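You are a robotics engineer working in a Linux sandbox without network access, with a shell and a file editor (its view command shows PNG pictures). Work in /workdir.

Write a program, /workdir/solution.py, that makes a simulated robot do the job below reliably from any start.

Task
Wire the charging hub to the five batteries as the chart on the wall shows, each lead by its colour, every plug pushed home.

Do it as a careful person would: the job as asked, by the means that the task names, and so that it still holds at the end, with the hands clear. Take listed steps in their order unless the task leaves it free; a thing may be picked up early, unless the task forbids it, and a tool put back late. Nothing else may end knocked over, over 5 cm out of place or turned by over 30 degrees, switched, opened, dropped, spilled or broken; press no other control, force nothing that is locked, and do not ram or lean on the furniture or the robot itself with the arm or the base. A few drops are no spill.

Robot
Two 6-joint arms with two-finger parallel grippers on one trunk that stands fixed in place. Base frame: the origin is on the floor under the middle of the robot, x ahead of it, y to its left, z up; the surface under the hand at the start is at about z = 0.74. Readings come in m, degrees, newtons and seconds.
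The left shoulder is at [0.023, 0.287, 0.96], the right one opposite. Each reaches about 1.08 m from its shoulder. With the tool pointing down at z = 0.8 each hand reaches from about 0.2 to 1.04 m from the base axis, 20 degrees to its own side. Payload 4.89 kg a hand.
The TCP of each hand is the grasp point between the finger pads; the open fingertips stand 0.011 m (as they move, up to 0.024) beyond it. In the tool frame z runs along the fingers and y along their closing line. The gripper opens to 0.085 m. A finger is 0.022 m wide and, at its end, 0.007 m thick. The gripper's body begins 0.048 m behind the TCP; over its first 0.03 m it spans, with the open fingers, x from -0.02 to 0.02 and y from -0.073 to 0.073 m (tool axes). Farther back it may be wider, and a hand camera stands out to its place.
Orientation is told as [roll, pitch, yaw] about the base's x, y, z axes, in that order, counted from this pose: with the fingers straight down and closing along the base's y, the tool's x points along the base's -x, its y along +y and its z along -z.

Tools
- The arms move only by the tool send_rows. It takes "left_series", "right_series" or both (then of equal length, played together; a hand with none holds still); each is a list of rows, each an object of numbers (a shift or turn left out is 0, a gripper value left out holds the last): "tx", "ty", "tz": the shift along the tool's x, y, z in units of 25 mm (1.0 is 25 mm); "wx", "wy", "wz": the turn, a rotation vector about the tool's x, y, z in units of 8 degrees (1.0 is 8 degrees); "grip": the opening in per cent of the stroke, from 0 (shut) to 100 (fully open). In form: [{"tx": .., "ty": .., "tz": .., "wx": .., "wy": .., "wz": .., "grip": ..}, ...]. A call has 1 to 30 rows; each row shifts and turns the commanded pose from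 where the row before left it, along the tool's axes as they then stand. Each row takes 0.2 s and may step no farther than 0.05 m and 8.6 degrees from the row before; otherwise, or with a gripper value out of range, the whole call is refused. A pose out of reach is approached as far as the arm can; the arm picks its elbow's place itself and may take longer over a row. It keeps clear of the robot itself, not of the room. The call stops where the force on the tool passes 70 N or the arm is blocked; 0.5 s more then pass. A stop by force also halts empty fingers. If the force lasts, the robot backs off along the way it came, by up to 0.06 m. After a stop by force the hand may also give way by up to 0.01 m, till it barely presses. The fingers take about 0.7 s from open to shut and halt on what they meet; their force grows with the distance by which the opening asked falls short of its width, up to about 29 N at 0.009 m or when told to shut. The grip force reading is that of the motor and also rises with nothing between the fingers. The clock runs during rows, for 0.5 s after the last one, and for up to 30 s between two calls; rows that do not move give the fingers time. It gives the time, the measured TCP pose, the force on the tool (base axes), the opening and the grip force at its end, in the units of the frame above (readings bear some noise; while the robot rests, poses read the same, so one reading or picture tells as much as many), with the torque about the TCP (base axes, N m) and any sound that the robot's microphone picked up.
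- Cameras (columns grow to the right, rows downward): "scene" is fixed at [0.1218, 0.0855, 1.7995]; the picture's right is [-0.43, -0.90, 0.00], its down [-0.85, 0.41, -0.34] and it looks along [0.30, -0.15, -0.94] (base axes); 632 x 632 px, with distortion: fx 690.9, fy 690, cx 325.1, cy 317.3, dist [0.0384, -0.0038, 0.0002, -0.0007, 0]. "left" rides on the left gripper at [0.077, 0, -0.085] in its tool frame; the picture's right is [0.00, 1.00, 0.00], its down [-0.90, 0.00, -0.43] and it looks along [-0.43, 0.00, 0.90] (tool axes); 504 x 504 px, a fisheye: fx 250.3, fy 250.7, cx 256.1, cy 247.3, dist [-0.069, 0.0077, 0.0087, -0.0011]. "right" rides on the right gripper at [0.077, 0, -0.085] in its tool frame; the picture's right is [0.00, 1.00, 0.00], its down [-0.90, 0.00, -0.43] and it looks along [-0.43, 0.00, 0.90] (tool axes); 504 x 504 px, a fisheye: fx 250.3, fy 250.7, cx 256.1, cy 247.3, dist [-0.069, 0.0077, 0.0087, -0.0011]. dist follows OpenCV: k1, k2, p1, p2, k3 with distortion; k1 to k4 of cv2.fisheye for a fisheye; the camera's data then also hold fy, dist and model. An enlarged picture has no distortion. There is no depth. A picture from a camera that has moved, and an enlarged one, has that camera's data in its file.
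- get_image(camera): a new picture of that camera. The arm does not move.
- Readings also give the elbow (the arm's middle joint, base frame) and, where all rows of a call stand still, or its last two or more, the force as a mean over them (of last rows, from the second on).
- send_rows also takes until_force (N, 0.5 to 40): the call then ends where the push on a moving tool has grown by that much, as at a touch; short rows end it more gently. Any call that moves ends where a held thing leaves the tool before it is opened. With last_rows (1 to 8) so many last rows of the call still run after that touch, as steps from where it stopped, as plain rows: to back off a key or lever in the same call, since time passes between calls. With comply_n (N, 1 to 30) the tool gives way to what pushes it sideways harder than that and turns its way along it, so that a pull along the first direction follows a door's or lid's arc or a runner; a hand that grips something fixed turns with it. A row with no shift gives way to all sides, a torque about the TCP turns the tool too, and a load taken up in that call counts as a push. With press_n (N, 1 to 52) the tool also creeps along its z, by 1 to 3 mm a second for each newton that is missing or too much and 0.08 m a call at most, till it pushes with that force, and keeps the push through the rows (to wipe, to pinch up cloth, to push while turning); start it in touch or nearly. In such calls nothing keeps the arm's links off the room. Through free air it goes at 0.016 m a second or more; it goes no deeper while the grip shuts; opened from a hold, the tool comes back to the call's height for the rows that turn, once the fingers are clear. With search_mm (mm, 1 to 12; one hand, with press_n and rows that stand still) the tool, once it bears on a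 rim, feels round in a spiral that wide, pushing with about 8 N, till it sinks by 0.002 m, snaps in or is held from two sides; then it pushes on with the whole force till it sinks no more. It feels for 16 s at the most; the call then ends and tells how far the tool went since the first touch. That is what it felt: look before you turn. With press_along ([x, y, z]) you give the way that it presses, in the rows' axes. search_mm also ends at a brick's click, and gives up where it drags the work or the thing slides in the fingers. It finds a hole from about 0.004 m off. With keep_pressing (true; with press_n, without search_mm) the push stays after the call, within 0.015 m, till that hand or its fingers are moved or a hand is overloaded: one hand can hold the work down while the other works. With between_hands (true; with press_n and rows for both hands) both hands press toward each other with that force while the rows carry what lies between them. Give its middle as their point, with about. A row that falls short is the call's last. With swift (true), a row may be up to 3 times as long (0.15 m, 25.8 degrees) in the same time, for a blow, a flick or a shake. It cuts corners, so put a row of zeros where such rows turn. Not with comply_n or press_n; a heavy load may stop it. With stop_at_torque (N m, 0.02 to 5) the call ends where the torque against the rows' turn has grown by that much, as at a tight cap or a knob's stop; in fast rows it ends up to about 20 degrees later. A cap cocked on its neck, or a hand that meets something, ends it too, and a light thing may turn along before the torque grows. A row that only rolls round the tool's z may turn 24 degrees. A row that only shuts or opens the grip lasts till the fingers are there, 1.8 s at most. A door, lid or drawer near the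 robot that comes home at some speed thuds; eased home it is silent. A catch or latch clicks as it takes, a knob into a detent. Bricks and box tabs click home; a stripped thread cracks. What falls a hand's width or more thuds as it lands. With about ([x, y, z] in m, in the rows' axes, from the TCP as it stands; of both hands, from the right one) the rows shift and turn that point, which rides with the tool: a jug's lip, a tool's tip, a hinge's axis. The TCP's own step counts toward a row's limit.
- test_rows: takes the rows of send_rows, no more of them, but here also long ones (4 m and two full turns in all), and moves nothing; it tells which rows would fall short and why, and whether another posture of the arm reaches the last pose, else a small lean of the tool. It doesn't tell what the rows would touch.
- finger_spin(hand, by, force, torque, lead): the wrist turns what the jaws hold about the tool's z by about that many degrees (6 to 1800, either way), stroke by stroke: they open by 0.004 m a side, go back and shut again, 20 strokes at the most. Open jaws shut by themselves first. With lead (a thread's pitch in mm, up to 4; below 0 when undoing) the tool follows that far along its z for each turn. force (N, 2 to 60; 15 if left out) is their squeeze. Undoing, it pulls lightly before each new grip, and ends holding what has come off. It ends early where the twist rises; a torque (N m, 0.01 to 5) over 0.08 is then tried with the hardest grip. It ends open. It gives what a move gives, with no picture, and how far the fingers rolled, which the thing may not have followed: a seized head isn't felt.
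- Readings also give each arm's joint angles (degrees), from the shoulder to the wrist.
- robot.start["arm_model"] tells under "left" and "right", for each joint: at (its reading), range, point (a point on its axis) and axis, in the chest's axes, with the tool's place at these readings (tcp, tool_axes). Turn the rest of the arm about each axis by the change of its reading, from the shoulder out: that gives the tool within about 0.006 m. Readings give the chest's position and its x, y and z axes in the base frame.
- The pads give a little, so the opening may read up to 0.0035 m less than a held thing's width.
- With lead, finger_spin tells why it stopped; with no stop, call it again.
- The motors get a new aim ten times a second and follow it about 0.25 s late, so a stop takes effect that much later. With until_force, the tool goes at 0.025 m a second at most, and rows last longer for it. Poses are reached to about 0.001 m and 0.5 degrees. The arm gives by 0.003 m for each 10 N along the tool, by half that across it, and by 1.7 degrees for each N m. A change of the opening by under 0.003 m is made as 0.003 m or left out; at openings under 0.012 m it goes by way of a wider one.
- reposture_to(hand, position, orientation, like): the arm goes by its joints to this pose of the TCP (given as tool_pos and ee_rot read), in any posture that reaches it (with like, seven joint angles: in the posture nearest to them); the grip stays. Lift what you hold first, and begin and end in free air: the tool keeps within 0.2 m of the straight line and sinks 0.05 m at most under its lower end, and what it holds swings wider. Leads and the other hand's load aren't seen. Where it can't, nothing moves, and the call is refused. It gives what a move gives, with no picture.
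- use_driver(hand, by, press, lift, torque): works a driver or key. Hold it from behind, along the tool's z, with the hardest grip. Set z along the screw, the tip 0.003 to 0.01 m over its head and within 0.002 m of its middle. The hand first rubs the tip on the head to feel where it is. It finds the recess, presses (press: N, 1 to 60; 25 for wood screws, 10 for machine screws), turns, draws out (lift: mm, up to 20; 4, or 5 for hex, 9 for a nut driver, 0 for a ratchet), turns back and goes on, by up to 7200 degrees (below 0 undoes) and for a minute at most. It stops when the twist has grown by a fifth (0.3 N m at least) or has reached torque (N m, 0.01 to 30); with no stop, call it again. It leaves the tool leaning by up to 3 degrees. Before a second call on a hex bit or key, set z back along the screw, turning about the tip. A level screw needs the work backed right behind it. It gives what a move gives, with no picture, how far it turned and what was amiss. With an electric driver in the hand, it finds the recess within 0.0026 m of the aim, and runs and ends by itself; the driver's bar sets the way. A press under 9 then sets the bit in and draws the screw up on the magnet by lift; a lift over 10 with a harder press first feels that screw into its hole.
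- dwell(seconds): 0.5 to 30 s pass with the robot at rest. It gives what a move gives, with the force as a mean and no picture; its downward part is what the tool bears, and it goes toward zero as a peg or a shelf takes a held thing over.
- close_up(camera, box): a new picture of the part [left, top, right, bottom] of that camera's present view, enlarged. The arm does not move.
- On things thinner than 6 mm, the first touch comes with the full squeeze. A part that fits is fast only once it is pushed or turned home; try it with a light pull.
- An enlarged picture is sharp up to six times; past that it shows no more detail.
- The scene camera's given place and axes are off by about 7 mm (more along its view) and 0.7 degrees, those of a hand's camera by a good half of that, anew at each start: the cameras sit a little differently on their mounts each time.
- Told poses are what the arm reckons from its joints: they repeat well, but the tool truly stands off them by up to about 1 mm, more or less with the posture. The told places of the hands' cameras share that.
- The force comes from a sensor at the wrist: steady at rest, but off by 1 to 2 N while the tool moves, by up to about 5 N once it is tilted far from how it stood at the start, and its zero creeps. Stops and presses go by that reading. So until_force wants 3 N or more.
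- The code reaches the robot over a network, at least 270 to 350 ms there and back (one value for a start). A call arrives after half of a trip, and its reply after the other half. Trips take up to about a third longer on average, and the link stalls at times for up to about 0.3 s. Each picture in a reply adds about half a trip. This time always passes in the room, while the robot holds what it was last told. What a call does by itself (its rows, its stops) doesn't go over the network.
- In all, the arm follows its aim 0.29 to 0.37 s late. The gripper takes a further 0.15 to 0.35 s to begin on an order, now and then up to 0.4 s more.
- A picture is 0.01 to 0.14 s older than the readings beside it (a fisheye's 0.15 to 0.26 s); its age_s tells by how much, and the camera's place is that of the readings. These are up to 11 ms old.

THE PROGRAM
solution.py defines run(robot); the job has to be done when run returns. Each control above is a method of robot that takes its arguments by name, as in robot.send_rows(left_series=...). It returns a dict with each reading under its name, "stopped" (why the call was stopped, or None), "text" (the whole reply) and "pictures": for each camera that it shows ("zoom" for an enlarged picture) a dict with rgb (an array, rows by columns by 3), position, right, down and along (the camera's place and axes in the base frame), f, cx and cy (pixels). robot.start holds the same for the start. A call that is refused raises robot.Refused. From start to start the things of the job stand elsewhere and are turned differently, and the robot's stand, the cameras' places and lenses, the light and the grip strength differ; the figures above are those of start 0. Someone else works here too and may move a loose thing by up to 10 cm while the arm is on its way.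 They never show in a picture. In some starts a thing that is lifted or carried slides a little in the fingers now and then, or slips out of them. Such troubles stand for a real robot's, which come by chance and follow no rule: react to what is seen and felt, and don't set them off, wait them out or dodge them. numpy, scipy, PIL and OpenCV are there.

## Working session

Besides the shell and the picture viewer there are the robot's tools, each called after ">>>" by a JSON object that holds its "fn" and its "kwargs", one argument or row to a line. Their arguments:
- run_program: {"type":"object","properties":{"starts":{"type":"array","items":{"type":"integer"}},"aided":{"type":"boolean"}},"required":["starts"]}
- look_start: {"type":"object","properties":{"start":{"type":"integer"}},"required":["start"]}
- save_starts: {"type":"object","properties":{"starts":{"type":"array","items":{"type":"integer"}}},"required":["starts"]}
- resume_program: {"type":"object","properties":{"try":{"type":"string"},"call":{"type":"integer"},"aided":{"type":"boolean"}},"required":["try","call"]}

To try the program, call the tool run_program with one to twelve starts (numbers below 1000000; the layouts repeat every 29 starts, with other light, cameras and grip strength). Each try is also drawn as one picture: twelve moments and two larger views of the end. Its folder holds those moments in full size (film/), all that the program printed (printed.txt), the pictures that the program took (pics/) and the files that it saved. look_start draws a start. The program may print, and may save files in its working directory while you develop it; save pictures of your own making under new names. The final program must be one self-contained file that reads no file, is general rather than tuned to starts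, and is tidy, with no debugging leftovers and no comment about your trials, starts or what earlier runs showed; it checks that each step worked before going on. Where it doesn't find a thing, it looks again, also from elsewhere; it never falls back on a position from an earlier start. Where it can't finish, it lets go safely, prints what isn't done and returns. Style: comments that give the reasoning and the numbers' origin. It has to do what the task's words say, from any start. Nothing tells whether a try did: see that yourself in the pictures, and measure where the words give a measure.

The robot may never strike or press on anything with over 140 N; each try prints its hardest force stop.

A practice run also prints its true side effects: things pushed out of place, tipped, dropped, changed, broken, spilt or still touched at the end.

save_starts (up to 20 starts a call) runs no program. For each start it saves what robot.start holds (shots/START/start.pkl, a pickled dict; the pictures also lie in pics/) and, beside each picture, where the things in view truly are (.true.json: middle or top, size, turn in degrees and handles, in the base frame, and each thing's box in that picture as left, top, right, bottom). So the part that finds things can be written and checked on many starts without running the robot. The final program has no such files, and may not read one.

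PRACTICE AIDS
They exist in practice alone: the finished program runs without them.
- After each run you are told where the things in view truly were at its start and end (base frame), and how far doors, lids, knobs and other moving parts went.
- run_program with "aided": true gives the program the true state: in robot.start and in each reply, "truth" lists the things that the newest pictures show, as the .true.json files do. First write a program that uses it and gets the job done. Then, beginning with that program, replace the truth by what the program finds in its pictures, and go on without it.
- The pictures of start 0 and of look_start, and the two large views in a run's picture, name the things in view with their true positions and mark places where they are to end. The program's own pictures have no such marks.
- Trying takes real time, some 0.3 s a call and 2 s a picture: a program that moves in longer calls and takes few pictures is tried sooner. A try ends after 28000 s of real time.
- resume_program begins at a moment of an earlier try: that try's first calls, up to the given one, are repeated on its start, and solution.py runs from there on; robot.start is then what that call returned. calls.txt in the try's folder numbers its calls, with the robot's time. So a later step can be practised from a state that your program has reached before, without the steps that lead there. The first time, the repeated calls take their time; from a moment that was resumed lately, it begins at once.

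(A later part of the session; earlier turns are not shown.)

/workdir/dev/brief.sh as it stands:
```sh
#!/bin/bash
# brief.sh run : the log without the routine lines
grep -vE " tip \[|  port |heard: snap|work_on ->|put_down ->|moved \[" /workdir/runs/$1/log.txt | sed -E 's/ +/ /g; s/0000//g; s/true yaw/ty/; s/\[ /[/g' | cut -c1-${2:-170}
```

```bash
cd /workdir; dev/brief.sh 033_start26 190 | grep -vE "carry ->|plug_in (left|right)|joint True|pick_up -> \(\(" | sed -n 3,230p
```

```text
 32 33.9 survey v021 real 95 rW(-15,98,90) rS(-18,-450,-90) oW(-203,283,90) oS(-197,-264,-90) yW(-95,215,90) yS(-80,-333,-90) gW(-133,148,93) gS(-117,-400,-87) bW(-236,114,96) bS(-201,-433,-
 32 33.9 next_lead -> (<red wide [476.5 98. 746. ] a[90. 0. 0.]>, <red small [474.3 -450.2 746. ] a[-90. 0. -0.]>)
 32 33.9 pick_up (<red wide [476.5 98. 746. ] a[90. 0. 0.]>, <red small [474.3 -450.2 746. ] a[-90. 0. -0.]>)
 32 33.9 pick_up -> ()
 34 33.9 survey v023 real 102 rW(-15,98,90) rS(-18,-450,-90) oW(-203,282,93) oS(-197,-263,-90) yW(-95,214,90) yS(-80,-333,-90) gW(-134,148,93) gS(-117,-400,-87) bW(-236,114,96) bS(-201,-433,
 34 33.9 next_lead -> (<red wide [476.4 97.9 746. ] a[90. 0. 0.]>, <red small [474.3 -450.1 746. ] a[-90. 0. -0.]>)
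 34 33.9 move_aside <red wide [476.4 97.9 746. ] a[90. 0. 0.]>
 34 33.9 move_aside -> False
 34 33.9 drag_out <red wide [476.4 97.9 746. ] a[90. 0. 0.]>
 37 40.9 loose v024_examine <red wide [477.4 99.6 744.4] a[89.9 -0.1 -0.4]> 0.8900 err [1.4 0.1 0.4] ty 90. tilt 90 (0.7400, 0.7490)
 40 46.9 touch_down -> 0.0002 left <[471.8 99.6 773. ] [0. 0. 0.]>
 43 54.2 drag_out -> True
 46 56.0 survey v026 real 141 rW(-33,97,93) rS(-18,-450,-90) oW(-204,283,93) oS(-197,-264,-90) yW(-95,215,90) yS(-80,-333,-90) gW(-134,148,93) gS(-117,-400,-87) bW(-236,114,93) bS(-201,-433,
 46 56.0 next_lead -> (<red wide [458.4 97.3 746. ] a[93. 0. 0.]>, <red small [474.3 -450.3 746. ] a[-90. 0. -0.]>)
 46 56.0 pick_up (<red wide [458.4 97.3 746. ] a[93. 0. 0.]>, <red small [474.3 -450.3 746. ] a[-90. 0. -0.]>)
 46 56.0 pick_up -> ()
 48 56.0 survey v028 real 147 rW(-33,97,93) rS(-18,-450,-90) oW(-203,282,93) oS(-197,-264,-90) yW(-95,215,90) yS(-80,-333,-90) gW(-133,148,93) gS(-117,-400,-87) bW(-236,114,96) bS(-201,-433,
 48 56.0 next_lead -> (<red wide [458.7 97. 746. ] a[93. 0. 0.]>, <red small [474.3 -450.3 746. ] a[-90. 0. -0.]>)
 48 56.0 move_aside <red wide [458.7 97. 746. ] a[93. 0. 0.]>
 48 56.0 move_aside -> False
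 48 56.0 drag_out <red wide [458.7 97. 746. ] a[93. 0. 0.]>
 51 62.3 loose v029_examine <red wide [459.7 99.1 744.4] a[91.6 -0.1 -0.1]> 0.9000 err [1.7 0.6 0.4] ty 92. tilt 90 (0.7400, 0.7490)
 54 68.6 touch_down -> 0.0002 left <[463.7 99.1 773. ] [0. 0. 0.]>
 57 78.3 drag_out -> True
 60 80.1 survey v031 real 190 rW(-62,97,93) rS(-17,-447,-90) oW(-203,283,90) oS(-197,-264,-90) yW(-96,215,93) yS(-80,-333,-90) gW(-134,148,93) gS(-117,-400,-87) bW(-236,114,96) bS(-201,-433,
 60 80.1 next_lead -> (<yellow wide [396. 214.7 746. ] a[93. 0. 0.]>, <yellow small [411.6 -333.1 746. ] a[-90. 0. -0.]>)
 60 80.1 pick_up (<yellow wide [396. 214.7 746. ] a[93. 0. 0.]>, <yellow small [411.6 -333.1 746. ] a[-90. 0. -0.]>)
 63 87.1 loose v032_examine <yellow wide [396.8 217.8 744.4] a[91.9 -0. 0.3]> 0.8900 err [0.8 1.3 0.4] ty 92. tilt 90 (0.7400, 0.7490)
 66 93.3 touch_down -> -0.0001 left <[397. 211.8 764. ] [91.9 0. 0. ]>
 67 94.9 light -> 0.0168 asked 0.0170 force 0.4000
 68 97.1 close -> 0.0168 24.8000 z 0.2000
 71 102.0 loose v033_examine <yellow small [413.1 -333.1 744.4] a[-88.2 0.1 -0.4]> 0.8800 err [0. -0.1 0.4] ty -88. tilt 90 (0.7400, 0.7490)
 74 108.2 touch_down -> 0.0003 right <[412.9 -327.1 764. ] [-88.2 0. 0. ]>
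 75 109.5 light -> 0.0129 asked 0.0130 force 0.9000
 76 111.1 close -> 0.0129 24.9000 z 0.5000
 87 133.2 plug_in -> True
 98 156.6 plug_in -> True
 101 158.7 survey v037 real 373 rW(-61,98,99) rS(-17,-448,-90) oW(-204,283,93) oS(-197,-264,-90) gW(-134,148,93) gS(-117,-400,-87) bW(-237,114,96) bS(-201,-433,-87) 
 101 158.7 next_lead -> (<orange wide [288.1 282.8 746. ] a[93. 0. 0.]>, <orange small [294.9 -263.6 746. ] a[-90. 0. -0.]>)
 101 158.7 pick_up (<orange small [294.9 -263.6 746. ] a[-90. 0. -0.]>, <orange wide [288.1 282.8 746. ] a[93. 0. 0.]>)
 104 164.5 loose v038_examine <orange small [295.6 -263.9 744.4] a[-89.2 -0. -0.8]> 0.8800 err [-0.4 0.1 0.4] ty -89. tilt 90 (0.7400, 0.7490)
 107 170.3 touch_down -> 0.0035 right <[295.5 -257.9 764. ] [-89.2 0. 0. ]>
 109 173.1 light -> 0.0132 asked 0.0130 force 0.
 110 174.6 close -> 0.0129 31.1000 z 3.9000
 113 179.0 loose v039_examine <orange wide [289. 286.9 744.4] a[90.9 -0. -0.6]> 0.8900 err [0. 1.4 0.4] ty 91. tilt 90 (0.7400, 0.7490)
 116 185.4 touch_down -> -0.0003 left <[291.2 281. 765.6] [90.9 5.5 0. ]>
 117 187.0 light -> 0.0175 asked 0.0174 force 0.3000
 118 188.6 close -> 0.0175 28.9000 z 1.3000
 129 209.6 plug_in -> True
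 140 228.5 plug_in -> True
 143 230.9 survey v043 real 551 rW(-61,97,99) rS(-17,-448,-90) gW(-133,147,93) gS(-117,-400,-87) bW(-236,112,90) bS(-201,-433,-87) 
 143 230.9 next_lead -> (<red wide [431.2 96.9 746. ] a[99. 0. 0.]>, <red small [474.5 -447.7 746. ] a[-90. 0. -0.]>)
 143 230.9 pick_up (<red wide [431.2 96.9 746. ] a[99. 0. 0.]>, <red small [474.5 -447.7 746. ] a[-90. 0. -0.]>)
 146 237.3 loose v044_examine <red wide [430.8 100.4 744.3] a[99.5 -0. -0.4]> 0.8900 err [0.9 0.9 0.3] ty 99. tilt 90 (0.7400, 0.7490)
 149 243.7 touch_down -> 0. left <[431.8 94.5 764. ] [99.5 0. 0. ]>
 150 245.5 light -> 0.0172 asked 0.0170 force 0.2000
 151 247.2 close -> 0.0168 30. z 0.2000
 154 251.3 loose v045_examine <red small [476.3 -447.9 744.4] a[-90.2 0.1 -1. ]> 0.8700 err [0.3 0.1 0.4] ty -90. tilt 90 (0.7400, 0.7490)
 157 257.5 touch_down -> 0.0002 right <[476.3 -441.9 764. ] [-90.2 0. 0. ]>
 158 259.0 light -> 0.0129 asked 0.0130 force 0.4000
 159 260.6 close -> 0.0129 30.6000 z 0.3000
 [call 160 t 265.2] ['heard: pop']
 170 283.0 plug_in -> True
 181 304.8 plug_in -> True
 185 306.8 survey v050 real 776 yS(-23,-348,-36) gW(-134,147,93) gS(-118,-398,-84) bW(-237,112,93) bS(-201,-433,-87) 
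 185 306.8 next_lead -> (<yellow small [468.4 -347.9 746. ] a[-36. 0. -0.]>)
 185 306.8 pick_up (<yellow small [468.4 -347.9 746. ] a[-36. 0. -0.]>)
 185 306.8 pick_up -> ()
 187 306.8 survey v052 real 782 yS(-24,-348,-39) gW(-134,147,93) gS(-118,-398,-84) bW(-237,112,93) bS(-202,-433,-87) 
 187 306.8 next_lead -> (<yellow small [468. -348.1 746. ] a[-39. 0. -0.]>)
 187 306.8 move_aside <yellow small [468. -348.1 746. ] a[-39. 0. -0.]>
 187 306.8 move_aside -> False
 187 306.8 drag_out <yellow small [468. -348.1 746. ] a[-39. 0. -0.]>
 187 306.8 drag_out -> False
 187 306.8 tow <yellow small [468. -348.1 746. ] a[-39. 0. -0.]>
 194 322.0 touch_down -> 0.0004 right <[323.4 -130.8 764. ] [-75. 0. 0.]>
 195 323.6 close -> 0.0026 30.6000 z 0.4000
 199 331.2 tow -> True
 202 334.6 survey v055 real 861 yS(-58,-305,-48) gW(-133,148,93) gS(-118,-398,-84) bW(-236,113,90) bS(-201,-434,-87) 
 202 334.6 next_lead -> (<yellow small [433.7 -304.7 746. ] a[-48. 0. -0.]>)
 202 334.6 pick_up (<yellow small [433.7 -304.7 746. ] a[-48. 0. -0.]>)
 205 339.5 loose v056_examine <yellow small [435.6 -302.9 744.4] a[-51.3 -0.2 -0.9]> 0.8600 err [-0.6 0.7 0.4] ty -51. tilt 90 (0.7400, 0.7490)
 205 339.5 pick_up -> ()
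 208 342.9 survey v058 real 878 yS(-58,-304,-48) gW(-134,148,93) gS(-118,-398,-84) bW(-236,113,90) bS(-201,-433,-87) 
 208 342.9 next_lead -> (<yellow small [433.8 -304.4 746. ] a[-48. 0. -0.]>)
 208 342.9 move_aside <yellow small [433.8 -304.4 746. ] a[-48. 0. -0.]>
 211 347.2 loose v059_examine <yellow small [435.6 -303. 744.4] a[-51.1 0.3 0.1]> 0.7500 err [-0.6 0.5 0.4] ty -51. tilt 90 (0.7400, 0.7490)
 214 354.3 touch_down -> -0.0004 right <[435.6 -303. 766. ] [-26.1 0. 0. ]>
 215 355.9 light -> 0.0132 asked 0.0130 force 0.8000
 216 357.5 close -> 0.0129 24.9000 z 1.7000
 217 359.9 put_down right <yellow small [-0.4 0. -21.3] a[-0. 0.1 -0. ]> <yellow small [435.6 -303. 744.4] a[-51.1 0.3 0.1]>
 223 378.7 move_aside -> True
 [call 224 t 383.6] ['heard: pop']
 227 383.6 survey v062 real 1042 oS(-48,-312,45) yS(-86,-354,-81) gW(-134,148,93) gS(-118,-399,-84) bW(-237,113,90) bS(-201,-434,-87) 
 227 383.6 next_lead -> (<orange small [444.1 -311.6 746. ] a[45. 0. 0.]>)
 227 383.6 move_aside <yellow small [406.2 -353.8 746. ] a[-81. 0. -0.]>
 230 391.4 loose v063_examine <yellow small [407.8 -353.8 744.4] a[-79.8 -0.8 0. ]> 0.6400 err [0.4 0.2 -0.6] ty -80. tilt 90 (0.7400, 0.7490)
 233 398.3 touch_down -> -0.0006 right <[407.8 -353.8 766. ] [-104.8 0. 0. ]>
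 234 400.1 light -> 0.0132 asked 0.0131 force 14.5000
 235 401.7 close -> 0.0132 30.4000 z 1.6000
 236 403.2 put_down right <yellow small [-0.1 -0. -21.2] a[0. -0.5 -0.1]> <yellow small [407.8 -353.8 744.4] a[-79.8 -0.8 0. ]>
 242 419.9 move_aside -> True
 245 424.3 survey v065 real 1187 oS(-113,-344,0) yS(-160,-366,-108) gW(-134,148,93) gS(-94,-392,-87) bW(-237,113,90) bS(-202,-433,-87) 
 245 424.3 next_lead -> (<orange small [379.1 -344. 746. ] a[0. 0. 0.]>)
 245 424.3 pick_up (<orange small [379.1 -344. 746. ] a[0. 0. 0.]>)
 248 428.1 loose v066_examine <orange small [382.5 -343.4 744.6] a[0.2 -0.1 -5.6]> 0.7900 err [1.6 -0.4 -3.2] ty -1. tilt 89 (0.7410, 0.7560)
 251 434.8 touch_down -> 0.0003 right <[376.6 -343.4 764. ] [0.2 0. 0. ]>
 252 436.5 light -> 0.0155 asked 0.0130 force 18.6000
 254 439.8 light -> 0.0155 asked 0.0130 force 18.9000
 256 442.9 pick_up -> ()
 259 444.7 survey v068 real 1217 oS(-113,-345,3) yS(-161,-367,-111) gW(-134,148,93) gS(-93,-392,-87) bW(-237,113,90) bS(-201,-434,-87) 
 259 444.7 next_lead -> (<orange small [378.5 -344.7 746. ] a[3. 0. 0.]>)
 259 444.7 pick_up (<orange small [378.5 -344.7 746. ] a[3. 0. 0.]>)
 262 448.6 loose v069_examine <orange small [380.3 -344.4 746.7] a[0.3 37.4 -1.5]> 0.8700 err [0.3 -0.4 -2.3] ty -1. tilt 89 (0.7410, 0.7560)
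 265 455.2 touch_down -> 0.0002 right <[374.3 -344.4 764. ] [0.3 0. 0. ]>
 [call 266 t 457.2] STOPPED stopped in row 1 (right hand): the held thing left the tool; the commanded pose is now the measured one
 266 457.2 light -> 0.0165 asked 0.0143 force 1.4000
 [call 268 t 461.1] STOPPED stopped in row 1 (right hand): the held thing left the tool; the commanded pose is now the measured one
 268 461.1 light -> 0.0155 asked 0.0143 force 2.2000
 270 464.4 pick_up -> ()
 273 466.2 survey v071 real 1245 oS(-113,-345,0) yS(-160,-367,-108) gW(-133,148,93) gS(-93,-392,-84) bW(-237,113,93) bS(-201,-433,-87) 
 273 466.2 next_lead -> (<orange small [378.4 -344.7 746. ] a[0. 0. 0.]>)
 273 466.2 move_aside <orange small [378.4 -344.7 746. ] a[0. 0. 0.]>
 276 470.2 loose v072_examine <orange small [380.5 -344.2 746.8] a[0.2 37.6 -1.5]> 0.8800 err [0.5 -0.2 -2.2] ty -1. tilt 89 (0.7410, 0.7570)
 279 476.5 touch_down -> -0.0002 right <[371.5 -344.2 766. ] [0.2 0. 0. ]>
 [call 280 t 478.4] STOPPED stopped in row 1 (right hand): the held thing left the tool; the commanded pose is now the measured one
 280 478.4 light -> 0.0155 asked 0.0143 force 13.9000
 282 481.1 move_aside -> False
 282 481.1 drag_out <orange small [378.4 -344.7 746. ] a[0. 0. 0.]>
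 282 481.1 drag_out -> False
 282 481.1 tow <orange small [378.4 -344.7 746. ] a[0. 0. 0.]>
 282 481.1 tow -> False
 282 481.1 pick_up (<orange small [378.4 -344.7 746. ] a[0. 0. 0.]>)
 285 483.0 loose v073_examine <orange small [380.4 -344.4 746.7] a[0.1 38.8 -1.4]> 0.8700 err [0.4 -0.4 -2.2] ty -1. tilt 89 (0.7410, 0.7570)
 288 489.8 touch_down -> 0.0002 right <[374.5 -344.4 764. ] [0.1 0. 0. ]>
 289 491.4 light -> 0.0155 asked 0.0143 force 7.9000
 [call 291 t 495.4] STOPPED stopped in row 1 (right hand): the held thing left the tool; the commanded pose is now the measured one
 291 495.4 light -> 0.0195 asked 0.0143 force 2.
 293 498.7 pick_up -> ()
 296 500.4 survey v075 real 1288 oS(-115,-345,0) yS(-161,-367,-111) gW(-133,148,93) gS(-93,-392,-84) bW(-236,113,90) bS(-202,-433,-87) 
 296 500.4 next_lead -> (<orange small [377.3 -344.6 746. ] a[0. 0. 0.]>)
 296 500.4 move_aside <orange small [377.3 -344.6 746. ] a[0. 0. 0.]>
 299 504.4 loose v076_examine <orange small [379.4 -344.2 747.1] a[-0.2 38. -2.4]> 0.8700 err [0.4 -0.2 -1.8] ty -1. tilt 89 (0.7410, 0.7570)
 302 511.2 touch_down -> 0. right <[370.4 -344.2 766. ] [-0.2 0. 0. ]>
 [call 303 t 513.3] STOPPED stopped in row 1 (right hand): the held thing left the tool; the commanded pose is now the measured one
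 303 513.3 light -> 0.0158 asked 0.0143 force 14.7000
 305 516.0 move_aside -> False
 305 516.0 drag_out <orange small [377.3 -344.6 746. ] a[0. 0. 0.]>
 305 516.0 drag_out -> False
 305 516.0 tow <orange small [377.3 -344.6 746. ] a[0. 0. 0.]>
 305 516.0 tow -> False
 305 516.0 pick_up (<orange small [377.3 -344.6 746. ] a[0. 0. 0.]>)
 308 517.9 loose v077_examine <orange small [379.3 -345. 746.8] a[-0.6 38.8 -1.5]> 0.8700 err [0.3 0. -2.2] ty -2. tilt 89 (0.7410, 0.7570)
 311 524.5 touch_down -> 0.0003 right <[373.3 -344.9 764. ] [-0.6 0. 0. ]>
 312 526.1 light -> 0.0155 asked 0.0143 force 2.9000
 [call 314 t 530.0] STOPPED stopped in row 1 (right hand): the held thing left the tool; the commanded pose is now the measured one
 314 530.0 light -> 0.0155 asked 0.0143 force 3.9000
 316 532.9 pick_up -> ()
 319 534.7 survey v079 real 1344 oS(-115,-346,0) yS(-161,-367,-111) gW(-133,148,93) gS(-93,-392,-84) bW(-236,113,90) bS(-202,-433,-87) 
 319 534.7 next_lead -> (<orange small [376.8 -345.8 746. ] a[0. 0. 0.]>)
 319 534.7 move_aside <orange small [376.8 -345.8 746. ] a[0. 0. 0.]>
 322 538.8 loose v080_examine <orange small [378.9 -345.3 746.8] a[-0.2 39.2 -1.4]> 0.8700 err [-0.1 -0.3 -2.2] ty -1. tilt 89 (0.7410, 0.7570)
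 325 545.5 touch_down -> -0.0002 right <[369.9 -345.3 766. ] [-0.2 0. 0. ]>
 [call 326 t 547.7] STOPPED stopped in row 1 (right hand): the held thing left the tool; the commanded pose is now the measured one
 326 547.7 light -> 0.0155 asked 0.0143 force 3.9000
 328 551.4 move_aside -> False
 328 551.4 drag_out <orange small [376.8 -345.8 746. ] a[0. 0. 0.]>
 328 551.4 drag_out -> False
 328 551.4 tow <orange small [376.8 -345.8 746. ] a[0. 0. 0.]>
 328 551.4 tow -> False
 328 551.4 pick_up (<orange small [376.8 -345.8 746. ] a[0. 0. 0.]>)
 331 553.2 loose v081_examine <orange small [379. -345.8 746.8] a[-0.4 38.4 -1.8]> 0.8700 err [-0. 0.2 -2.2] ty -1. tilt 89 (0.7410, 0.7570)
 334 559.9 touch_down -> 0.0002 right <[373. -345.8 764. ] [-0.4 0. 0. ]>
 335 561.3 light -> 0.0155 asked 0.0143 force 7.9000
 [call 337 t 565.5] STOPPED stopped in row 1 (right hand): the held thing left the tool; the commanded pose is now the measured one
 337 565.5 light -> 0.0155 asked 0.0143 force 2.3000
 339 568.9 pick_up -> ()
 342 570.7 survey v083 real 1402 oS(-116,-347,0) yS(-161,-367,-111) gW(-134,148,93) gS(-92,-393,-81) bW(-237,113,90) bS(-201,-434,-87) 
 342 570.7 next_lead -> (<orange small [376.1 -346.9 746. ] a[0. 0. 0.]>)
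 342 570.7 tow <orange small [376.1 -346.9 746. ] a[0. 0. 0.]>
 342 570.7 tow -> False
 342 570.7 drag_out <orange small [376.1 -346.9 746. ] a[0. 0. 0.]>
 342 570.7 drag_out -> False
 342 570.7 move_aside <orange small [376.1 -346.9 746. ] a[0. 0. 0.]>
 345 574.9 loose v084_examine <orange small [378.1 -346.3 746.7] a[0.1 39.1 -0.9]> 0.8800 err [0.1 -0.3 -2.3] ty -1. tilt 89 (0.7410, 0.7570)
 348 581.8 touch_down -> -0.0002 right <[369.1 -346.3 766. ] [0.1 0. 0. ]>
 [call 349 t 583.7] STOPPED stopped in row 1 (right hand): the held thing left the tool; the commanded pose is now the measured one
 349 583.7 light -> 0.0195 asked 0.0143 force 2.
 351 587.1 move_aside -> False
 351 587.1 pick_up (<orange small [376.1 -346.9 746. ] a[0. 0. 0.]>)
 354 588.9 loose v085_examine <orange small [378. -346.4 746.5] a[-0.3 37.9 -0.4]> 0.8700 err [0. -0.4 -2.5] ty -1. tilt 89 (0.7410, 0.7560)
 357 595.7 touch_down -> 0.0003 right <[372. -346.4 764. ] [-0.3 0. 0. ]>
 358 597.9 light -> 0.0155 asked 0.0143 force 3.1000
 360 601.1 light -> 0.0155 asked 0.0143 force 3.3000
 362 604.5 pick_up -> ()
 365 606.3 survey v087 real 1462 oS(-116,-347,0) yS(-161,-367,-111) gW(-134,148,93) gS(-92,-392,-81) bW(-237,113,90) bS(-202,-434,-87) 
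 365 606.3 next_lead -> (<orange small [375.6 -347.3 746. ] a[0. 0. 0.]>)
 365 606.3 move_aside <orange small [375.6 -347.3 746. ] a[0. 0. 0.]>
 368 610.1 loose v088_examine <orange small [377.2 -346.7 746.8] a[-0.5 40.6 -1.6]> 0.8700 err [-0.8 0.3 -2.1] ty -1. tilt 89 (0.7410, 0.7570)
 371 616.9 touch_down -> -0.0004 right <[368.2 -346.7 766. ] [-0.5 0. 0. ]>
 372 618.5 light -> 0.0155 asked 0.0143 force 2.9000
 374 622.1 move_aside -> False
 374 622.1 drag_out <orange small [375.6 -347.3 746. ] a[0. 0. 0.]>
 374 622.1 drag_out -> False
 374 622.1 tow <orange small [375.6 -347.3 746. ] a[0. 0. 0.]>
 374 622.1 tow -> False
 374 622.1 pick_up (<orange small [375.6 -347.3 746. ] a[0. 0. 0.]>)
 377 623.9 loose v089_examine <orange small [377.7 -346.9 746.5] a[0.2 39.1 -0.6]> 0.8700 err [-0.3 0.1 -2.5] ty 0. tilt 89 (0.7410, 0.7560)
 380 630.5 touch_down -> 0.0001 right <[371.7 -347. 764. ] [0.2 0. 0. ]>
 381 632.1 light -> 0.0155 asked 0.0143 force 2.6000
 [call 383 t 636.2] STOPPED stopped in row 1 (right hand): the held thing left the tool; the commanded pose is now the measured one
 383 636.2 light -> 0.0155 asked 0.0143 force 2.9000
 385 639.7 pick_up -> ()
 388 641.5 survey v091 real 1522 oS(-116,-348,-3) yS(-162,-366,-114) gW(-134,148,93) gS(-92,-393,-81) bW(-237,113,93) bS(-202,-433,-87) 
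 388 641.5 next_lead -> (<orange small [375.4 -348.2 746. ] a[-3. 0. -0.]>)
 388 641.5 move_aside <orange small [375.4 -348.2 746. ] a[-3. 0. -0.]>
 391 645.4 loose v092_examine <orange small [377.6 -347.4 746.5] a[-0.1 39.5 -0.5]> 0.8800 err [0.6 -0.4 -2.5] ty -1. tilt 89 (0.7410, 0.7570)
 394 652.0 touch_down -> -0.0007 right <[368.6 -347.4 766. ] [-0.1 0. 0. ]>
 [call 395 t 654.2] STOPPED stopped in row 1 (right hand): the held thing left the tool; the commanded pose is now the measured one
 395 654.2 light -> 0.0155 asked 0.0143 force 9.7000
 397 656.9 move_aside -> False
 397 656.9 drag_out <orange small [375.4 -348.2 746. ] a[-3. 0. -0.]>
 397 656.9 drag_out -> False
 397 656.9 tow <orange small [375.4 -348.2 746. ] a[-3. 0. -0.]>
 397 656.9 tow -> False
 397 656.9 pick_up (<orange small [375.4 -348.2 746. ] a[-3. 0. -0.]>)
 400 658.7 loose v093_examine <orange small [377.7 -347.9 746.5] a[-0.2 39.2 -0.6]> 0.8700 err [0.7 -0.9 -2.5] ty -1. tilt 89 (0.7410, 0.7570)
 403 665.3 touch_down -> 0.0002 right <[371.7 -347.9 764. ] [-0.2 0. 0. ]>
```

```bash
cd /workdir; dev/brief.sh 033_start26 190 | grep -vE "carry ->|plug_in (left|right)|joint True|pick_up -> \(\(|next_lead|(drag_out|tow) (<|-> False)" | awk '$1>=405' | head -70; echo; echo ==== 8;  dev/brief.sh 033_start8 190 | grep -vE "carry ->|plug_in (left|right)|joint True|pick_up -> \(\(|next_lead|(drag_out|tow) (-> False)|light ->|touch_down" | sed -n 3,140p
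```

```text
 [call 160 t 265.2] ['heard: pop']
 [call 224 t 383.6] ['heard: pop']
 [call 266 t 457.2] STOPPED stopped in row 1 (right hand): the held thing left the tool; the commanded pose is now the measured one
 [call 268 t 461.1] STOPPED stopped in row 1 (right hand): the held thing left the tool; the commanded pose is now the measured one
 [call 280 t 478.4] STOPPED stopped in row 1 (right hand): the held thing left the tool; the commanded pose is now the measured one
 [call 291 t 495.4] STOPPED stopped in row 1 (right hand): the held thing left the tool; the commanded pose is now the measured one
 [call 303 t 513.3] STOPPED stopped in row 1 (right hand): the held thing left the tool; the commanded pose is now the measured one
 [call 314 t 530.0] STOPPED stopped in row 1 (right hand): the held thing left the tool; the commanded pose is now the measured one
 [call 326 t 547.7] STOPPED stopped in row 1 (right hand): the held thing left the tool; the commanded pose is now the measured one
 [call 337 t 565.5] STOPPED stopped in row 1 (right hand): the held thing left the tool; the commanded pose is now the measured one
 [call 349 t 583.7] STOPPED stopped in row 1 (right hand): the held thing left the tool; the commanded pose is now the measured one
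 [call 383 t 636.2] STOPPED stopped in row 1 (right hand): the held thing left the tool; the commanded pose is now the measured one
 [call 395 t 654.2] STOPPED stopped in row 1 (right hand): the held thing left the tool; the commanded pose is now the measured one
 [call 406 t 671.0] STOPPED stopped in row 1 (right hand): the held thing left the tool; the commanded pose is now the measured one
 406 671.0 light -> 0.0241 asked 0.0143 force 0.
 408 674.2 pick_up -> ()
 411 676.0 survey v095 real 1583 oS(-117,-349,0) yS(-162,-367,-114) gW(-134,148,93) gS(-92,-393,-81) bW(-237,113,93) bS(-202,-433,-87) 
 411 676.0 move_aside <orange small [375.2 -348.6 746. ] a[0. 0. 0.]>
 414 679.7 loose v096_examine <orange small [377.4 -348.1 746.7] a[-0.6 39.8 -0.7]> 0.8800 err [0.4 -0.1 -2.2] ty -1. tilt 89 (0.7410, 0.7570)
 417 686.4 touch_down -> -0.0002 right <[368.4 -348. 766. ] [-0.6 0. 0. ]>
 418 687.8 light -> 0.0155 asked 0.0143 force 3.
 420 691.2 move_aside -> False
 420 691.2 pick_up (<orange small [375.2 -348.6 746. ] a[0. 0. 0.]>)
 423 693.0 loose v097_examine <orange small [378.6 -349.1 744.6] a[-1. -0. -4.8]> 0.7900 err [1.7 -0.1 -4.3] ty -2. tilt 89 (0.7410, 0.7570)
 426 699.6 touch_down -> 0.0003 right <[372.7 -349. 764. ] [-1. 0. 0.]>
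 427 701.4 light -> 0.0155 asked 0.0130 force 17.9000
 429 705.2 light -> 0.0155 asked 0.0130 force 18.
 431 708.8 pick_up -> ()
 434 710.5 survey v099 real 1643 oS(-116,-350,0) yS(-161,-368,-114) gW(-134,148,93) gS(-92,-392,-81) bW(-237,113,93) bS(-202,-433,-87) 
 434 710.5 move_aside <orange small [375.8 -349.8 746. ] a[0. 0. 0.]>
 437 714.3 loose v100_examine <orange small [377.9 -349.7 746.8] a[-0.3 41. -1.5]> 0.8700 err [-0.1 -0.7 -2.1] ty -1. tilt 89 (0.7410, 0.7570)
 440 720.7 touch_down -> -0.0004 right <[368.9 -349.6 766. ] [-0.3 0. 0. ]>
 441 722.3 light -> 0.0155 asked 0.0143 force 2.3000
 443 725.6 move_aside -> False
 443 725.6 pick_up (<orange small [375.8 -349.8 746. ] a[0. 0. 0.]>)
 446 727.4 loose v101_examine <orange small [378. -349.7 746.7] a[-0.3 41.2 -0.8]> 0.8700 err [-0. -0.7 -2.2] ty -1. tilt 89 (0.7410, 0.7570)
 449 734.0 touch_down -> 0.0002 right <[372. -349.7 764. ] [-0.3 0. 0. ]>
 450 735.4 light -> 0.0155 asked 0.0143 force 2.6000
 452 738.5 light -> 0.0155 asked 0.0143 force 3.4000
 454 742.0 pick_up -> ()
 457 743.8 survey v103 real 1693 oS(-116,-350,0) yS(-161,-368,-111) gW(-134,148,93) gS(-92,-393,-81) bW(-237,113,93) bS(-201,-433,-87) 
 457 743.8 move_aside <orange small [375.9 -349.9 746. ] a[0. 0. 0.]>
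 460 747.6 loose v104_examine <orange small [378. -349.6 746.8] a[-0.3 41.4 -0.5]> 0.8800 err [0. -0.6 -2.2] ty -1. tilt 89 (0.7410, 0.7570)
 463 754.2 touch_down -> -0.0010 right <[369. -349.5 766. ] [-0.3 0. 0. ]>
 [call 464 t 756.2] STOPPED stopped in row 1 (right hand): the held thing left the tool; the commanded pose is now the measured one
 464 756.2 light -> 0.0155 asked 0.0143 force 3.2000
 466 759.6 move_aside -> False
 466 759.6 pick_up (<orange small [375.9 -349.9 746. ] a[0. 0. 0.]>)
 469 761.4 loose v105_examine <orange small [377.9 -349.6 746.6] a[-0.3 40.2 -0.7]> 0.8700 err [-0.1 -0.6 -2.3] ty -1. tilt 89 (0.7410, 0.7570)
 472 768.2 touch_down -> 0.0002 right <[371.9 -349.6 764. ] [-0.3 0. 0. ]>
 [call 473 t 770.3] STOPPED stopped in row 1 (right hand): the held thing left the tool; the commanded pose is now the measured one
 473 770.3 light -> 0.0155 asked 0.0143 force 13.9000
 475 773.0 light -> 0.0155 asked 0.0143 force 3.
 477 776.4 pick_up -> ()
 480 778.2 survey v107 real 1746 oS(-116,-350,0) yS(-161,-368,-114) gW(-133,148,93) gS(-92,-393,-81) bW(-237,113,93) bS(-201,-433,-87) 
 480 778.2 pick_up (<green wide [358.3 147.9 746. ] a[93. 0. 0.]>, <green small [399.9 -392.6 746. ] a[-81. 0. -0.]>)
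 483 784.2 loose v108_examine <green wide [358.5 151.4 744.4] a[92. -0.1 -0.2]> 0.8900 err [0.5 0.9 0.4] ty 92. tilt 90 (0.7400, 0.7490)
 486 790.8 touch_down -> -0.0001 left <[358.7 145.4 764. ] [92. 0. 0.]>
 487 792.2 light -> 0.0168 asked 0.0170 force 0.5000
 488 793.6 close -> 0.0168 30.7000 z 0.2000
 491 797.6 loose v109_examine <green small [401.1 -392.6 744.3] a[-80.5 -0.1 -0.8]> 0.8700 err [-0.2 0.4 0.4] ty -81. tilt 90 (0.7400, 0.7490)
 494 804.0 touch_down -> 0.0001 right <[400.1 -386.7 764. ] [-80.5 0. 0. ]>
 495 805.3 light -> 0.0132 asked 0.0130 force 0.1000
 496 806.9 close -> 0.0129 31.3000 z 0.4000
 507 828.7 plug_in -> True
 518 847.5 plug_in -> True
 521 849.6 survey v113 real 1960 oS(-122,-340,3) yS(-162,-368,-105) bW(-237,113,93) bS(-201,-433,-87) 
 521 849.6 move_aside <orange small [369.4 -340.4 746. ] a[3. 0. 0.]>
 524 853.5 loose v114_examine <orange small [371.3 -340.2 747. ] a[0.6 48.2 -1.3]> 0.8700 err [-0.7 -0.2 -1. ] ty 0. tilt 89 (0.7400, 0.7560)
 527 860.5 touch_down -> 0. right <[371.3 -340.2 766. ] [0.6 0. 0. ]>

==== 8
 32 33.7 survey v021 real 97 rW(-40,467,87) rS(-42,-83,-90) oW(-115,404,87) oS(-128,-144,-93) yW(-24,300,90) yS(-15,-248,-93) gW(-84,331,84) gS(-123,-217,-93) bW(-234,284,93) bS(-234,-265,-9
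 32 33.7 pick_up (<orange small [313.5 -144.2 746. ] a[-93. 0. -0.]>, <orange wide [327. 404.3 746. ] a[87. 0. 0.]>)
 35 40.7 loose v022_examine <orange small [314.4 -144.7 744.4] a[-91.5 -0.1 -0.7]> 0.8700 err [0.4 -0.7 0.4] ty -91. tilt 90 (0.7400, 0.7490)
 41 51.0 close -> 0.0128 35. z 3.8000
 44 55.9 loose v023_examine <orange wide [327.7 406.3 744.4] a[88.8 0. 0.4]> 0.8900 err [0.7 -0.2 0.4] ty 89. tilt 90 (0.7400, 0.7490)
 49 65.3 close -> 0.0176 40.1000 z 1.4000
 59 84.5 plug_in -> True
 69 102.1 plug_in -> True
 72 104.5 survey v027 real 284 rW(-40,467,90) rS(-41,-83,-90) yW(-24,300,93) yS(-14,-248,-90) gW(-84,331,87) gS(-123,-216,-93) bW(-234,284,93) bS(-234,-265,-93) 
 72 104.5 pick_up (<yellow wide [417.2 300.3 746. ] a[93. 0. 0.]>, <yellow small [427. -247.8 746. ] a[-90. 0. -0.]>)
 72 104.5 pick_up -> ()
 74 104.5 survey v029 real 292 rW(-40,467,90) rS(-42,-83,-90) yW(-24,300,93) yS(-15,-248,-90) gW(-83,331,84) gS(-123,-216,-93) bW(-234,283,93) bS(-234,-264,-93) 
 74 104.5 move_aside <yellow wide [417.4 299.7 746. ] a[93. 0. 0.]>
 77 112.8 loose v030_examine <yellow wide [417.6 299.7 744.3] a[91.3 0.1 10.2]> 0.8800 err [0.7 -2.8 0.2] ty 91. tilt 90 (0.7400, 0.7490)
 82 122.0 close -> 0.0166 42.3000 z 3.6000
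 83 123.5 put_down left <yellow wide [-4.6 -0. -34.1] a[0. -0. 50.]> <yellow wide [417.6 299.7 744.3] a[91.3 0.1 10.2]>
 88 132.4 move_aside -> True
 91 136.5 survey v032 real 356 rW(-40,467,87) rS(-41,-83,-90) yW(-85,386,93) yS(-16,-146,-87) gS(-123,-216,-93) bW(-233,284,90) bS(-234,-264,-93) MISSING
 91 136.5 pick_up (<yellow small [425.1 -146.1 746. ] a[-87. 0. -0.]>, <yellow wide [356.7 386.1 746. ] a[93. 0. 0.]>)
 91 136.5 pick_up -> ()
 93 136.5 survey v034 real 362 rW(-40,467,87) rS(-42,-83,-90) yW(-84,386,93) yS(-16,-146,-87) gS(-123,-216,-93) bW(-233,284,90) bS(-234,-265,-93) MISSING
 93 136.5 move_aside <yellow small [425.1 -146. 746. ] a[-87. 0. -0.]>
 93 136.5 move_aside -> False
 93 136.5 drag_out <yellow small [425.1 -146. 746. ] a[-87. 0. -0.]>
 96 142.9 loose v035_examine <yellow small [426.5 -154. 744.4] a[-86.9 0. -0.2]> 0.8800 err [-0.7 -0. 0.4] ty -87. tilt 90 (0.7400, 0.7490)
 96 142.9 tow <yellow small [425.1 -146. 746. ] a[-87. 0. -0.]>
 96 142.9 pick_up (<yellow wide [357. 386.2 746. ] a[93. 0. 0.]>)
 99 148.0 loose v036_examine <yellow wide [356.7 388.9 744.3] a[90.9 -0. -5.8]> 0.9000 err [-0.3 1.4 -2.6] ty 91. tilt 82 (0.7390, 0.7540)
 104 156.9 close -> 0.0166 44.2000 z 0.1000
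 115 178.3 plug_in -> True
 118 180.3 survey v039 real 450 rW(-40,467,87) rS(-42,-83,-90) yS(-99,72,144) gW(-84,332,87) gS(-124,-216,-93) bW(-233,284,90) bS(-234,-264,-93) 
 118 180.3 pick_up (<red wide [401.8 467.2 746. ] a[87. 0. 0.]>, <red small [399.7 -83.2 746. ] a[-90. 0. -0.]>)
 121 186.1 loose v040_examine <red wide [402.2 468.2 744.4] a[90. -0. 0.2]> 0.8900 err [0.2 0.7 0.4] ty 90. tilt 90 (0.7400, 0.7490)
 126 195.1 close -> 0.0166 42.8000 z 0.4000
 129 199.7 loose v041_examine <red small [400.5 -83.3 744.4] a[-90.1 0.6 0.6]> 0.8800 err [-0.4 -0.3 0.4] ty -90. tilt 90 (0.7400, 0.7490)
 134 209.1 close -> 0.0134 43.7000 z 2.8000
 145 233.1 plug_in -> True
 155 253.6 plug_in -> True
 158 255.6 survey v045 real 645 yS(-19,-181,-57) gW(-84,331,87) gS(-123,-217,-93) bW(-233,284,90) bS(-234,-265,-93) 
 158 255.6 move_aside <yellow small [422.5 -180.7 746. ] a[-57. 0. -0.]>
 158 255.6 move_aside -> False
 158 255.6 drag_out <yellow small [422.5 -180.7 746. ] a[-57. 0. -0.]>
 158 255.6 tow <yellow small [422.5 -180.7 746. ] a[-57. 0. -0.]>
 165 268.6 close -> 0.0029 43.8000 z 0.2000
 169 276.1 tow -> True
 172 279.8 survey v048 real 713 yS(-51,-137,-63) gW(-83,331,84) gS(-123,-217,-93) bW(-233,284,90) bS(-234,-265,-93) 
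 172 279.8 pick_up (<green wide [358.2 331.1 746. ] a[84. 0. 0.]>, <green small [318.2 -216.8 746. ] a[-93. 0. -0.]>)
 175 285.9 loose v049_examine <green wide [358.6 333.2 744.4] a[86.1 -0.1 0.3]> 0.8900 err [0.5 0.7 0.4] ty 86. tilt 90 (0.7400, 0.7490)
 180 295.7 close -> 0.0166 34.6000 z 0.3000
 183 300.0 loose v050_examine <green small [318.5 -217. 744.4] a[-93.7 -0. -0. ]> 0.8700 err [-0.4 -1. 0.4] ty -93. tilt 90 (0.7400, 0.7490)
 188 309.7 close -> 0.0128 43.5000 z 0.4000
 198 329.6 plug_in -> True
 217 357.9 plug_in -> True
 220 360.1 survey v055 real 942 yS(-42,-146,-51) bW(-234,285,93) bS(-234,-265,-93) 
 220 360.1 pick_up (<yellow small [399.8 -146.4 746. ] a[-51. 0. -0.]>)
 220 360.1 pick_up -> ()
 222 360.1 survey v057 real 948 yS(-42,-146,-51) bW(-234,284,93) bS(-234,-264,-93) 
 222 360.1 move_aside <yellow small [399.7 -146.4 746. ] a[-51. 0. -0.]>
 222 360.1 move_aside -> False
 222 360.1 drag_out <yellow small [399.7 -146.4 746. ] a[-51. 0. -0.]>
 222 360.1 tow <yellow small [399.7 -146.4 746. ] a[-51. 0. -0.]>
 230 375.3 close -> 0.0019 44. z 0.6000
 234 384.6 tow -> True
 237 388.3 survey v060 real 1034 yS(-89,-94,-75) bW(-234,282,84) bS(-234,-264,-93) 
 237 388.3 pick_up (<yellow small [352.7 -93.9 746. ] a[-75. 0. -0.]>)
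 240 393.6 loose v061_examine <yellow small [353.8 -93.4 744.4] a[-73.8 -0.1 -0.6]> 0.7200 err [-0.8 -0.5 0.4] ty -74. tilt 90 (0.7400, 0.7490)
 [call 245 t 403.5] STOPPED stopped in row 1 (right hand): the force on the tool passed its limit at 70 N (the readings are from after the stop); the commanded pose is now the measured one
 246 405.2 close -> 0.0026 43.5000 z 9.4000
 248 408.3 pick_up -> ()
 251 411.6 survey v063 real 1104 yS(-83,-99,-72) bW(-234,282,84) bS(-234,-263,-93) 
 251 411.6 pick_up (<blue wide [207.4 281.8 746. ] a[84. 0. 0.]>, <blue small [207.4 -263.3 746. ] a[-93. 0. -0.]>)
 252 411.6 NO REACH left <[209.3 269.3 768.6] [84. 8. 27.]> (row 6 (row 6: the arm would meet the robot's body; short by 0.003 m and 0.0 degrees; no clear posture reaches the last pose from 
 252 411.6 pick_up -> ()
 254 411.6 survey v065 real 1111 yS(-83,-99,-72) bW(-234,282,84) bS(-234,-263,-93) 
 254 411.6 pick_up (<yellow small [358.8 -99.3 746. ] a[-72. 0. -0.]>)
 257 418.5 loose v066_examine <yellow small [360.1 -98.9 744.3] a[-69.7 -0. -0.8]> 0.6800 err [-0.6 -1. 0.4] ty -70. tilt 90 (0.7400, 0.7490)
 263 429.5 close -> 0.0128 43.7000 z 4.2000
 [call 266 t 434.5] ['heard: pop']
 [call 267 t 442.2] ['heard: pop']
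 298 489.3 plug_in -> True
 303 491.2 survey v074 real 1405 rW(-53,119,48) rS(-37,-147,90) bW(-234,282,84) bS(-234,-263,-93) 
 303 491.2 pick_up (<red wide [388.9 119.3 746. ] a[48. 0. 0.]>)
 303 491.2 pick_up -> ()
 305 491.2 survey v076 real 1410 rW(-52,119,48) rS(-37,-147,90) bW(-234,282,84) bS(-234,-263,-93) 
 305 491.2 move_aside <red wide [389. 119.2 746. ] a[48. 0. 0.]>
 305 491.2 move_aside -> False
 305 491.2 drag_out <red wide [389. 119.2 746. ] a[48. 0. 0.]>
 305 491.2 tow <red wide [389. 119.2 746. ] a[48. 0. 0.]>
 313 508.6 close -> 0.0029 44.1000 z 0.2000
 317 517.8 tow -> True
 320 521.1 survey v079 real 1486 rW(-78,22,39) rS(-38,-147,93) bW(-234,282,84) bS(-234,-264,-93) 
 320 521.1 pick_up (<red small [403.8 -147.3 746. ] a[93. 0. 0.]>)
 320 521.1 pick_up -> ()
 322 521.1 survey v081 real 1493 rW(-78,22,39) rS(-38,-147,93) bW(-234,282,84) bS(-234,-264,-93) 
 322 521.1 move_aside <red small [403.8 -147.2 746. ] a[93. 0. 0.]>
 322 521.1 move_aside -> False
 322 521.1 drag_out <red small [403.8 -147.2 746. ] a[93. 0. 0.]>
 325 526.8 loose v082_examine <red small [401.2 -146.1 755.2] a[74.4 -76.2 -41.1]> 0.8200 err [-0.2 -0.5 -1.5] ty -37. tilt 48 (0.7370, 0.7790)
 325 526.8 tow <red small [403.8 -147.2 746. ] a[93. 0. 0.]>
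 325 526.8 pick_up (<red wide [363.9 21.9 746. ] a[39. 0. 0.]>)
 329 535.3 loose v083_examine <red wide [365.1 26. 744.3] a[38.8 -0. -1. ]> 0.8900 err [0.7 -0.3 0.3] ty 39. tilt 90 (0.7400, 0.7490)
 334 544.5 close -> 0.0166 44.6000 z -0.1000
 344 563.0 plug_in -> True
 347 564.9 survey v086 real 1606 rS(-42,-139,-72) bW(-234,282,84) bS(-234,-263,-93) 
 347 564.9 move_aside <red small [400. -138.9 746. ] a[-72. 0. -0.]>
 350 569.8 loose v087_examine <red small [400.6 -139.8 746.7] a[-74.9 61. 0. ]> 0.7800 err [0. -0.8 -1.3] ty -75. tilt 90 (0.7400, 0.7560)
 355 583.2 close -> 0.0090 19.4000 z 4.4000
 356 585.5 put_down right <red small [-4.9 -0. -22.2] a[0. 60.9 -29.8]> <red small [400.6 -139.8 746.7] a[-74.9 61. 0. ]>
 360 599.5 tip_over right 0.0190
 362 603.5 tip_over -> None
 364 606.2 move_aside -> True
 367 610.5 survey v089 real 1735 rS(-137,-175,-93) bW(-234,282,84) bS(-234,-263,-90) 
 367 610.5 pick_up (<red small [305. -174.7 746. ] a[-93. 0. -0.]>)
 370 616.2 loose v090_examine <red small [304.8 -176.4 744.3] a[-94.7 0. -5.3]> 0.8800 err [0. -1.4 -2.5] ty 86. tilt 82 (0.7390, 0.7540)
 375 626.0 close -> 0.0128 43. z 0.4000
 395 664.6 plug_in -> True
 398 666.5 survey v094 real 1894 bW(-234,282,84) bS(-234,-263,-93) 
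 398 666.5 move_aside <blue wide [207.4 281.9 746. ] a[84. 0. 0.]>
 401 672.9 loose v095_examine <blue wide [207. 284.2 744.3] a[84.1 0.3 0.6]> 0.8300 err [-0. 0.7 0.3] ty 84. tilt 90 (0.7400, 0.7490)
 402 672.9 NO REACH left <[208.6 279.7 768.3] [109.1 0. 20. ]> (row 2 (row 2: the arm would meet the robot's body; short by 0.006 m and 0.0 degrees; no clear posture reaches the last pose fr
 403 672.9 NO REACH left <[209.6 276.8 768.2] [109.1 0. 30. ]> (row 2 (row 2: the arm would meet the robot's body; short by 0.003 m and 0.0 degrees; no clear posture reaches the last pose fr
 403 672.9 move_aside -> False
 403 672.9 drag_out <blue wide [207.4 281.9 746. ] a[84. 0. 0.]>
 403 672.9 tow <blue wide [207.4 281.9 746. ] a[84. 0. 0.]>
 410 686.6 close -> 0.0019 43.7000 z 1.3000
 414 695.7 tow -> True
 417 700.0 survey v098 real 1975 bW(-238,196,96) bS(-233,-309,-141) 
 417 700.0 pick_up (<blue wide [203.2 195.9 746. ] a[96. 0. 0.]>, <blue small [208. -309.4 746. ] a[-141. 0. -0.]>)
 418 700.0 NO REACH left <[205.7 190.1 765.6] [96. 5.5 0. ]> (row 7 (row 7: the arm would meet the robot's body; short by 0.009 m and 0.0 degrees; no clear posture reaches the last pose from
 421 706.3 loose v099_examine <blue wide [202.4 198.6 744.3] a[93. 0.5 -0.3]> 0.8900 err [-0.6 1.1 0.3] ty 93. tilt 90 (0.7400, 0.7490)
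 422 706.3 NO REACH left <[204.7 192.7 765.6] [93. 5.5 0. ]> (row 2 (row 2: the arm would meet the robot's body; short by 0.005 m and 0.0 degrees; no clear posture reaches the last pose from
 427 715.9 close -> 0.0176 44.3000 z 2.7000
 430 722.1 loose v100_examine <blue small [208.4 -310.6 744.4] a[-139.8 -0. 1.5]> 0.8600 err [-0.1 -1.3 0.3] ty -140. tilt 90 (0.7400, 0.7490)
 435 731.2 close -> 0.0128 44.5000 z 2.7000
 445 753.1 plug_in -> True
 456 771.0 plug_in -> True
 456 771.0 inspect
 468 775.0 inspect -> True
```

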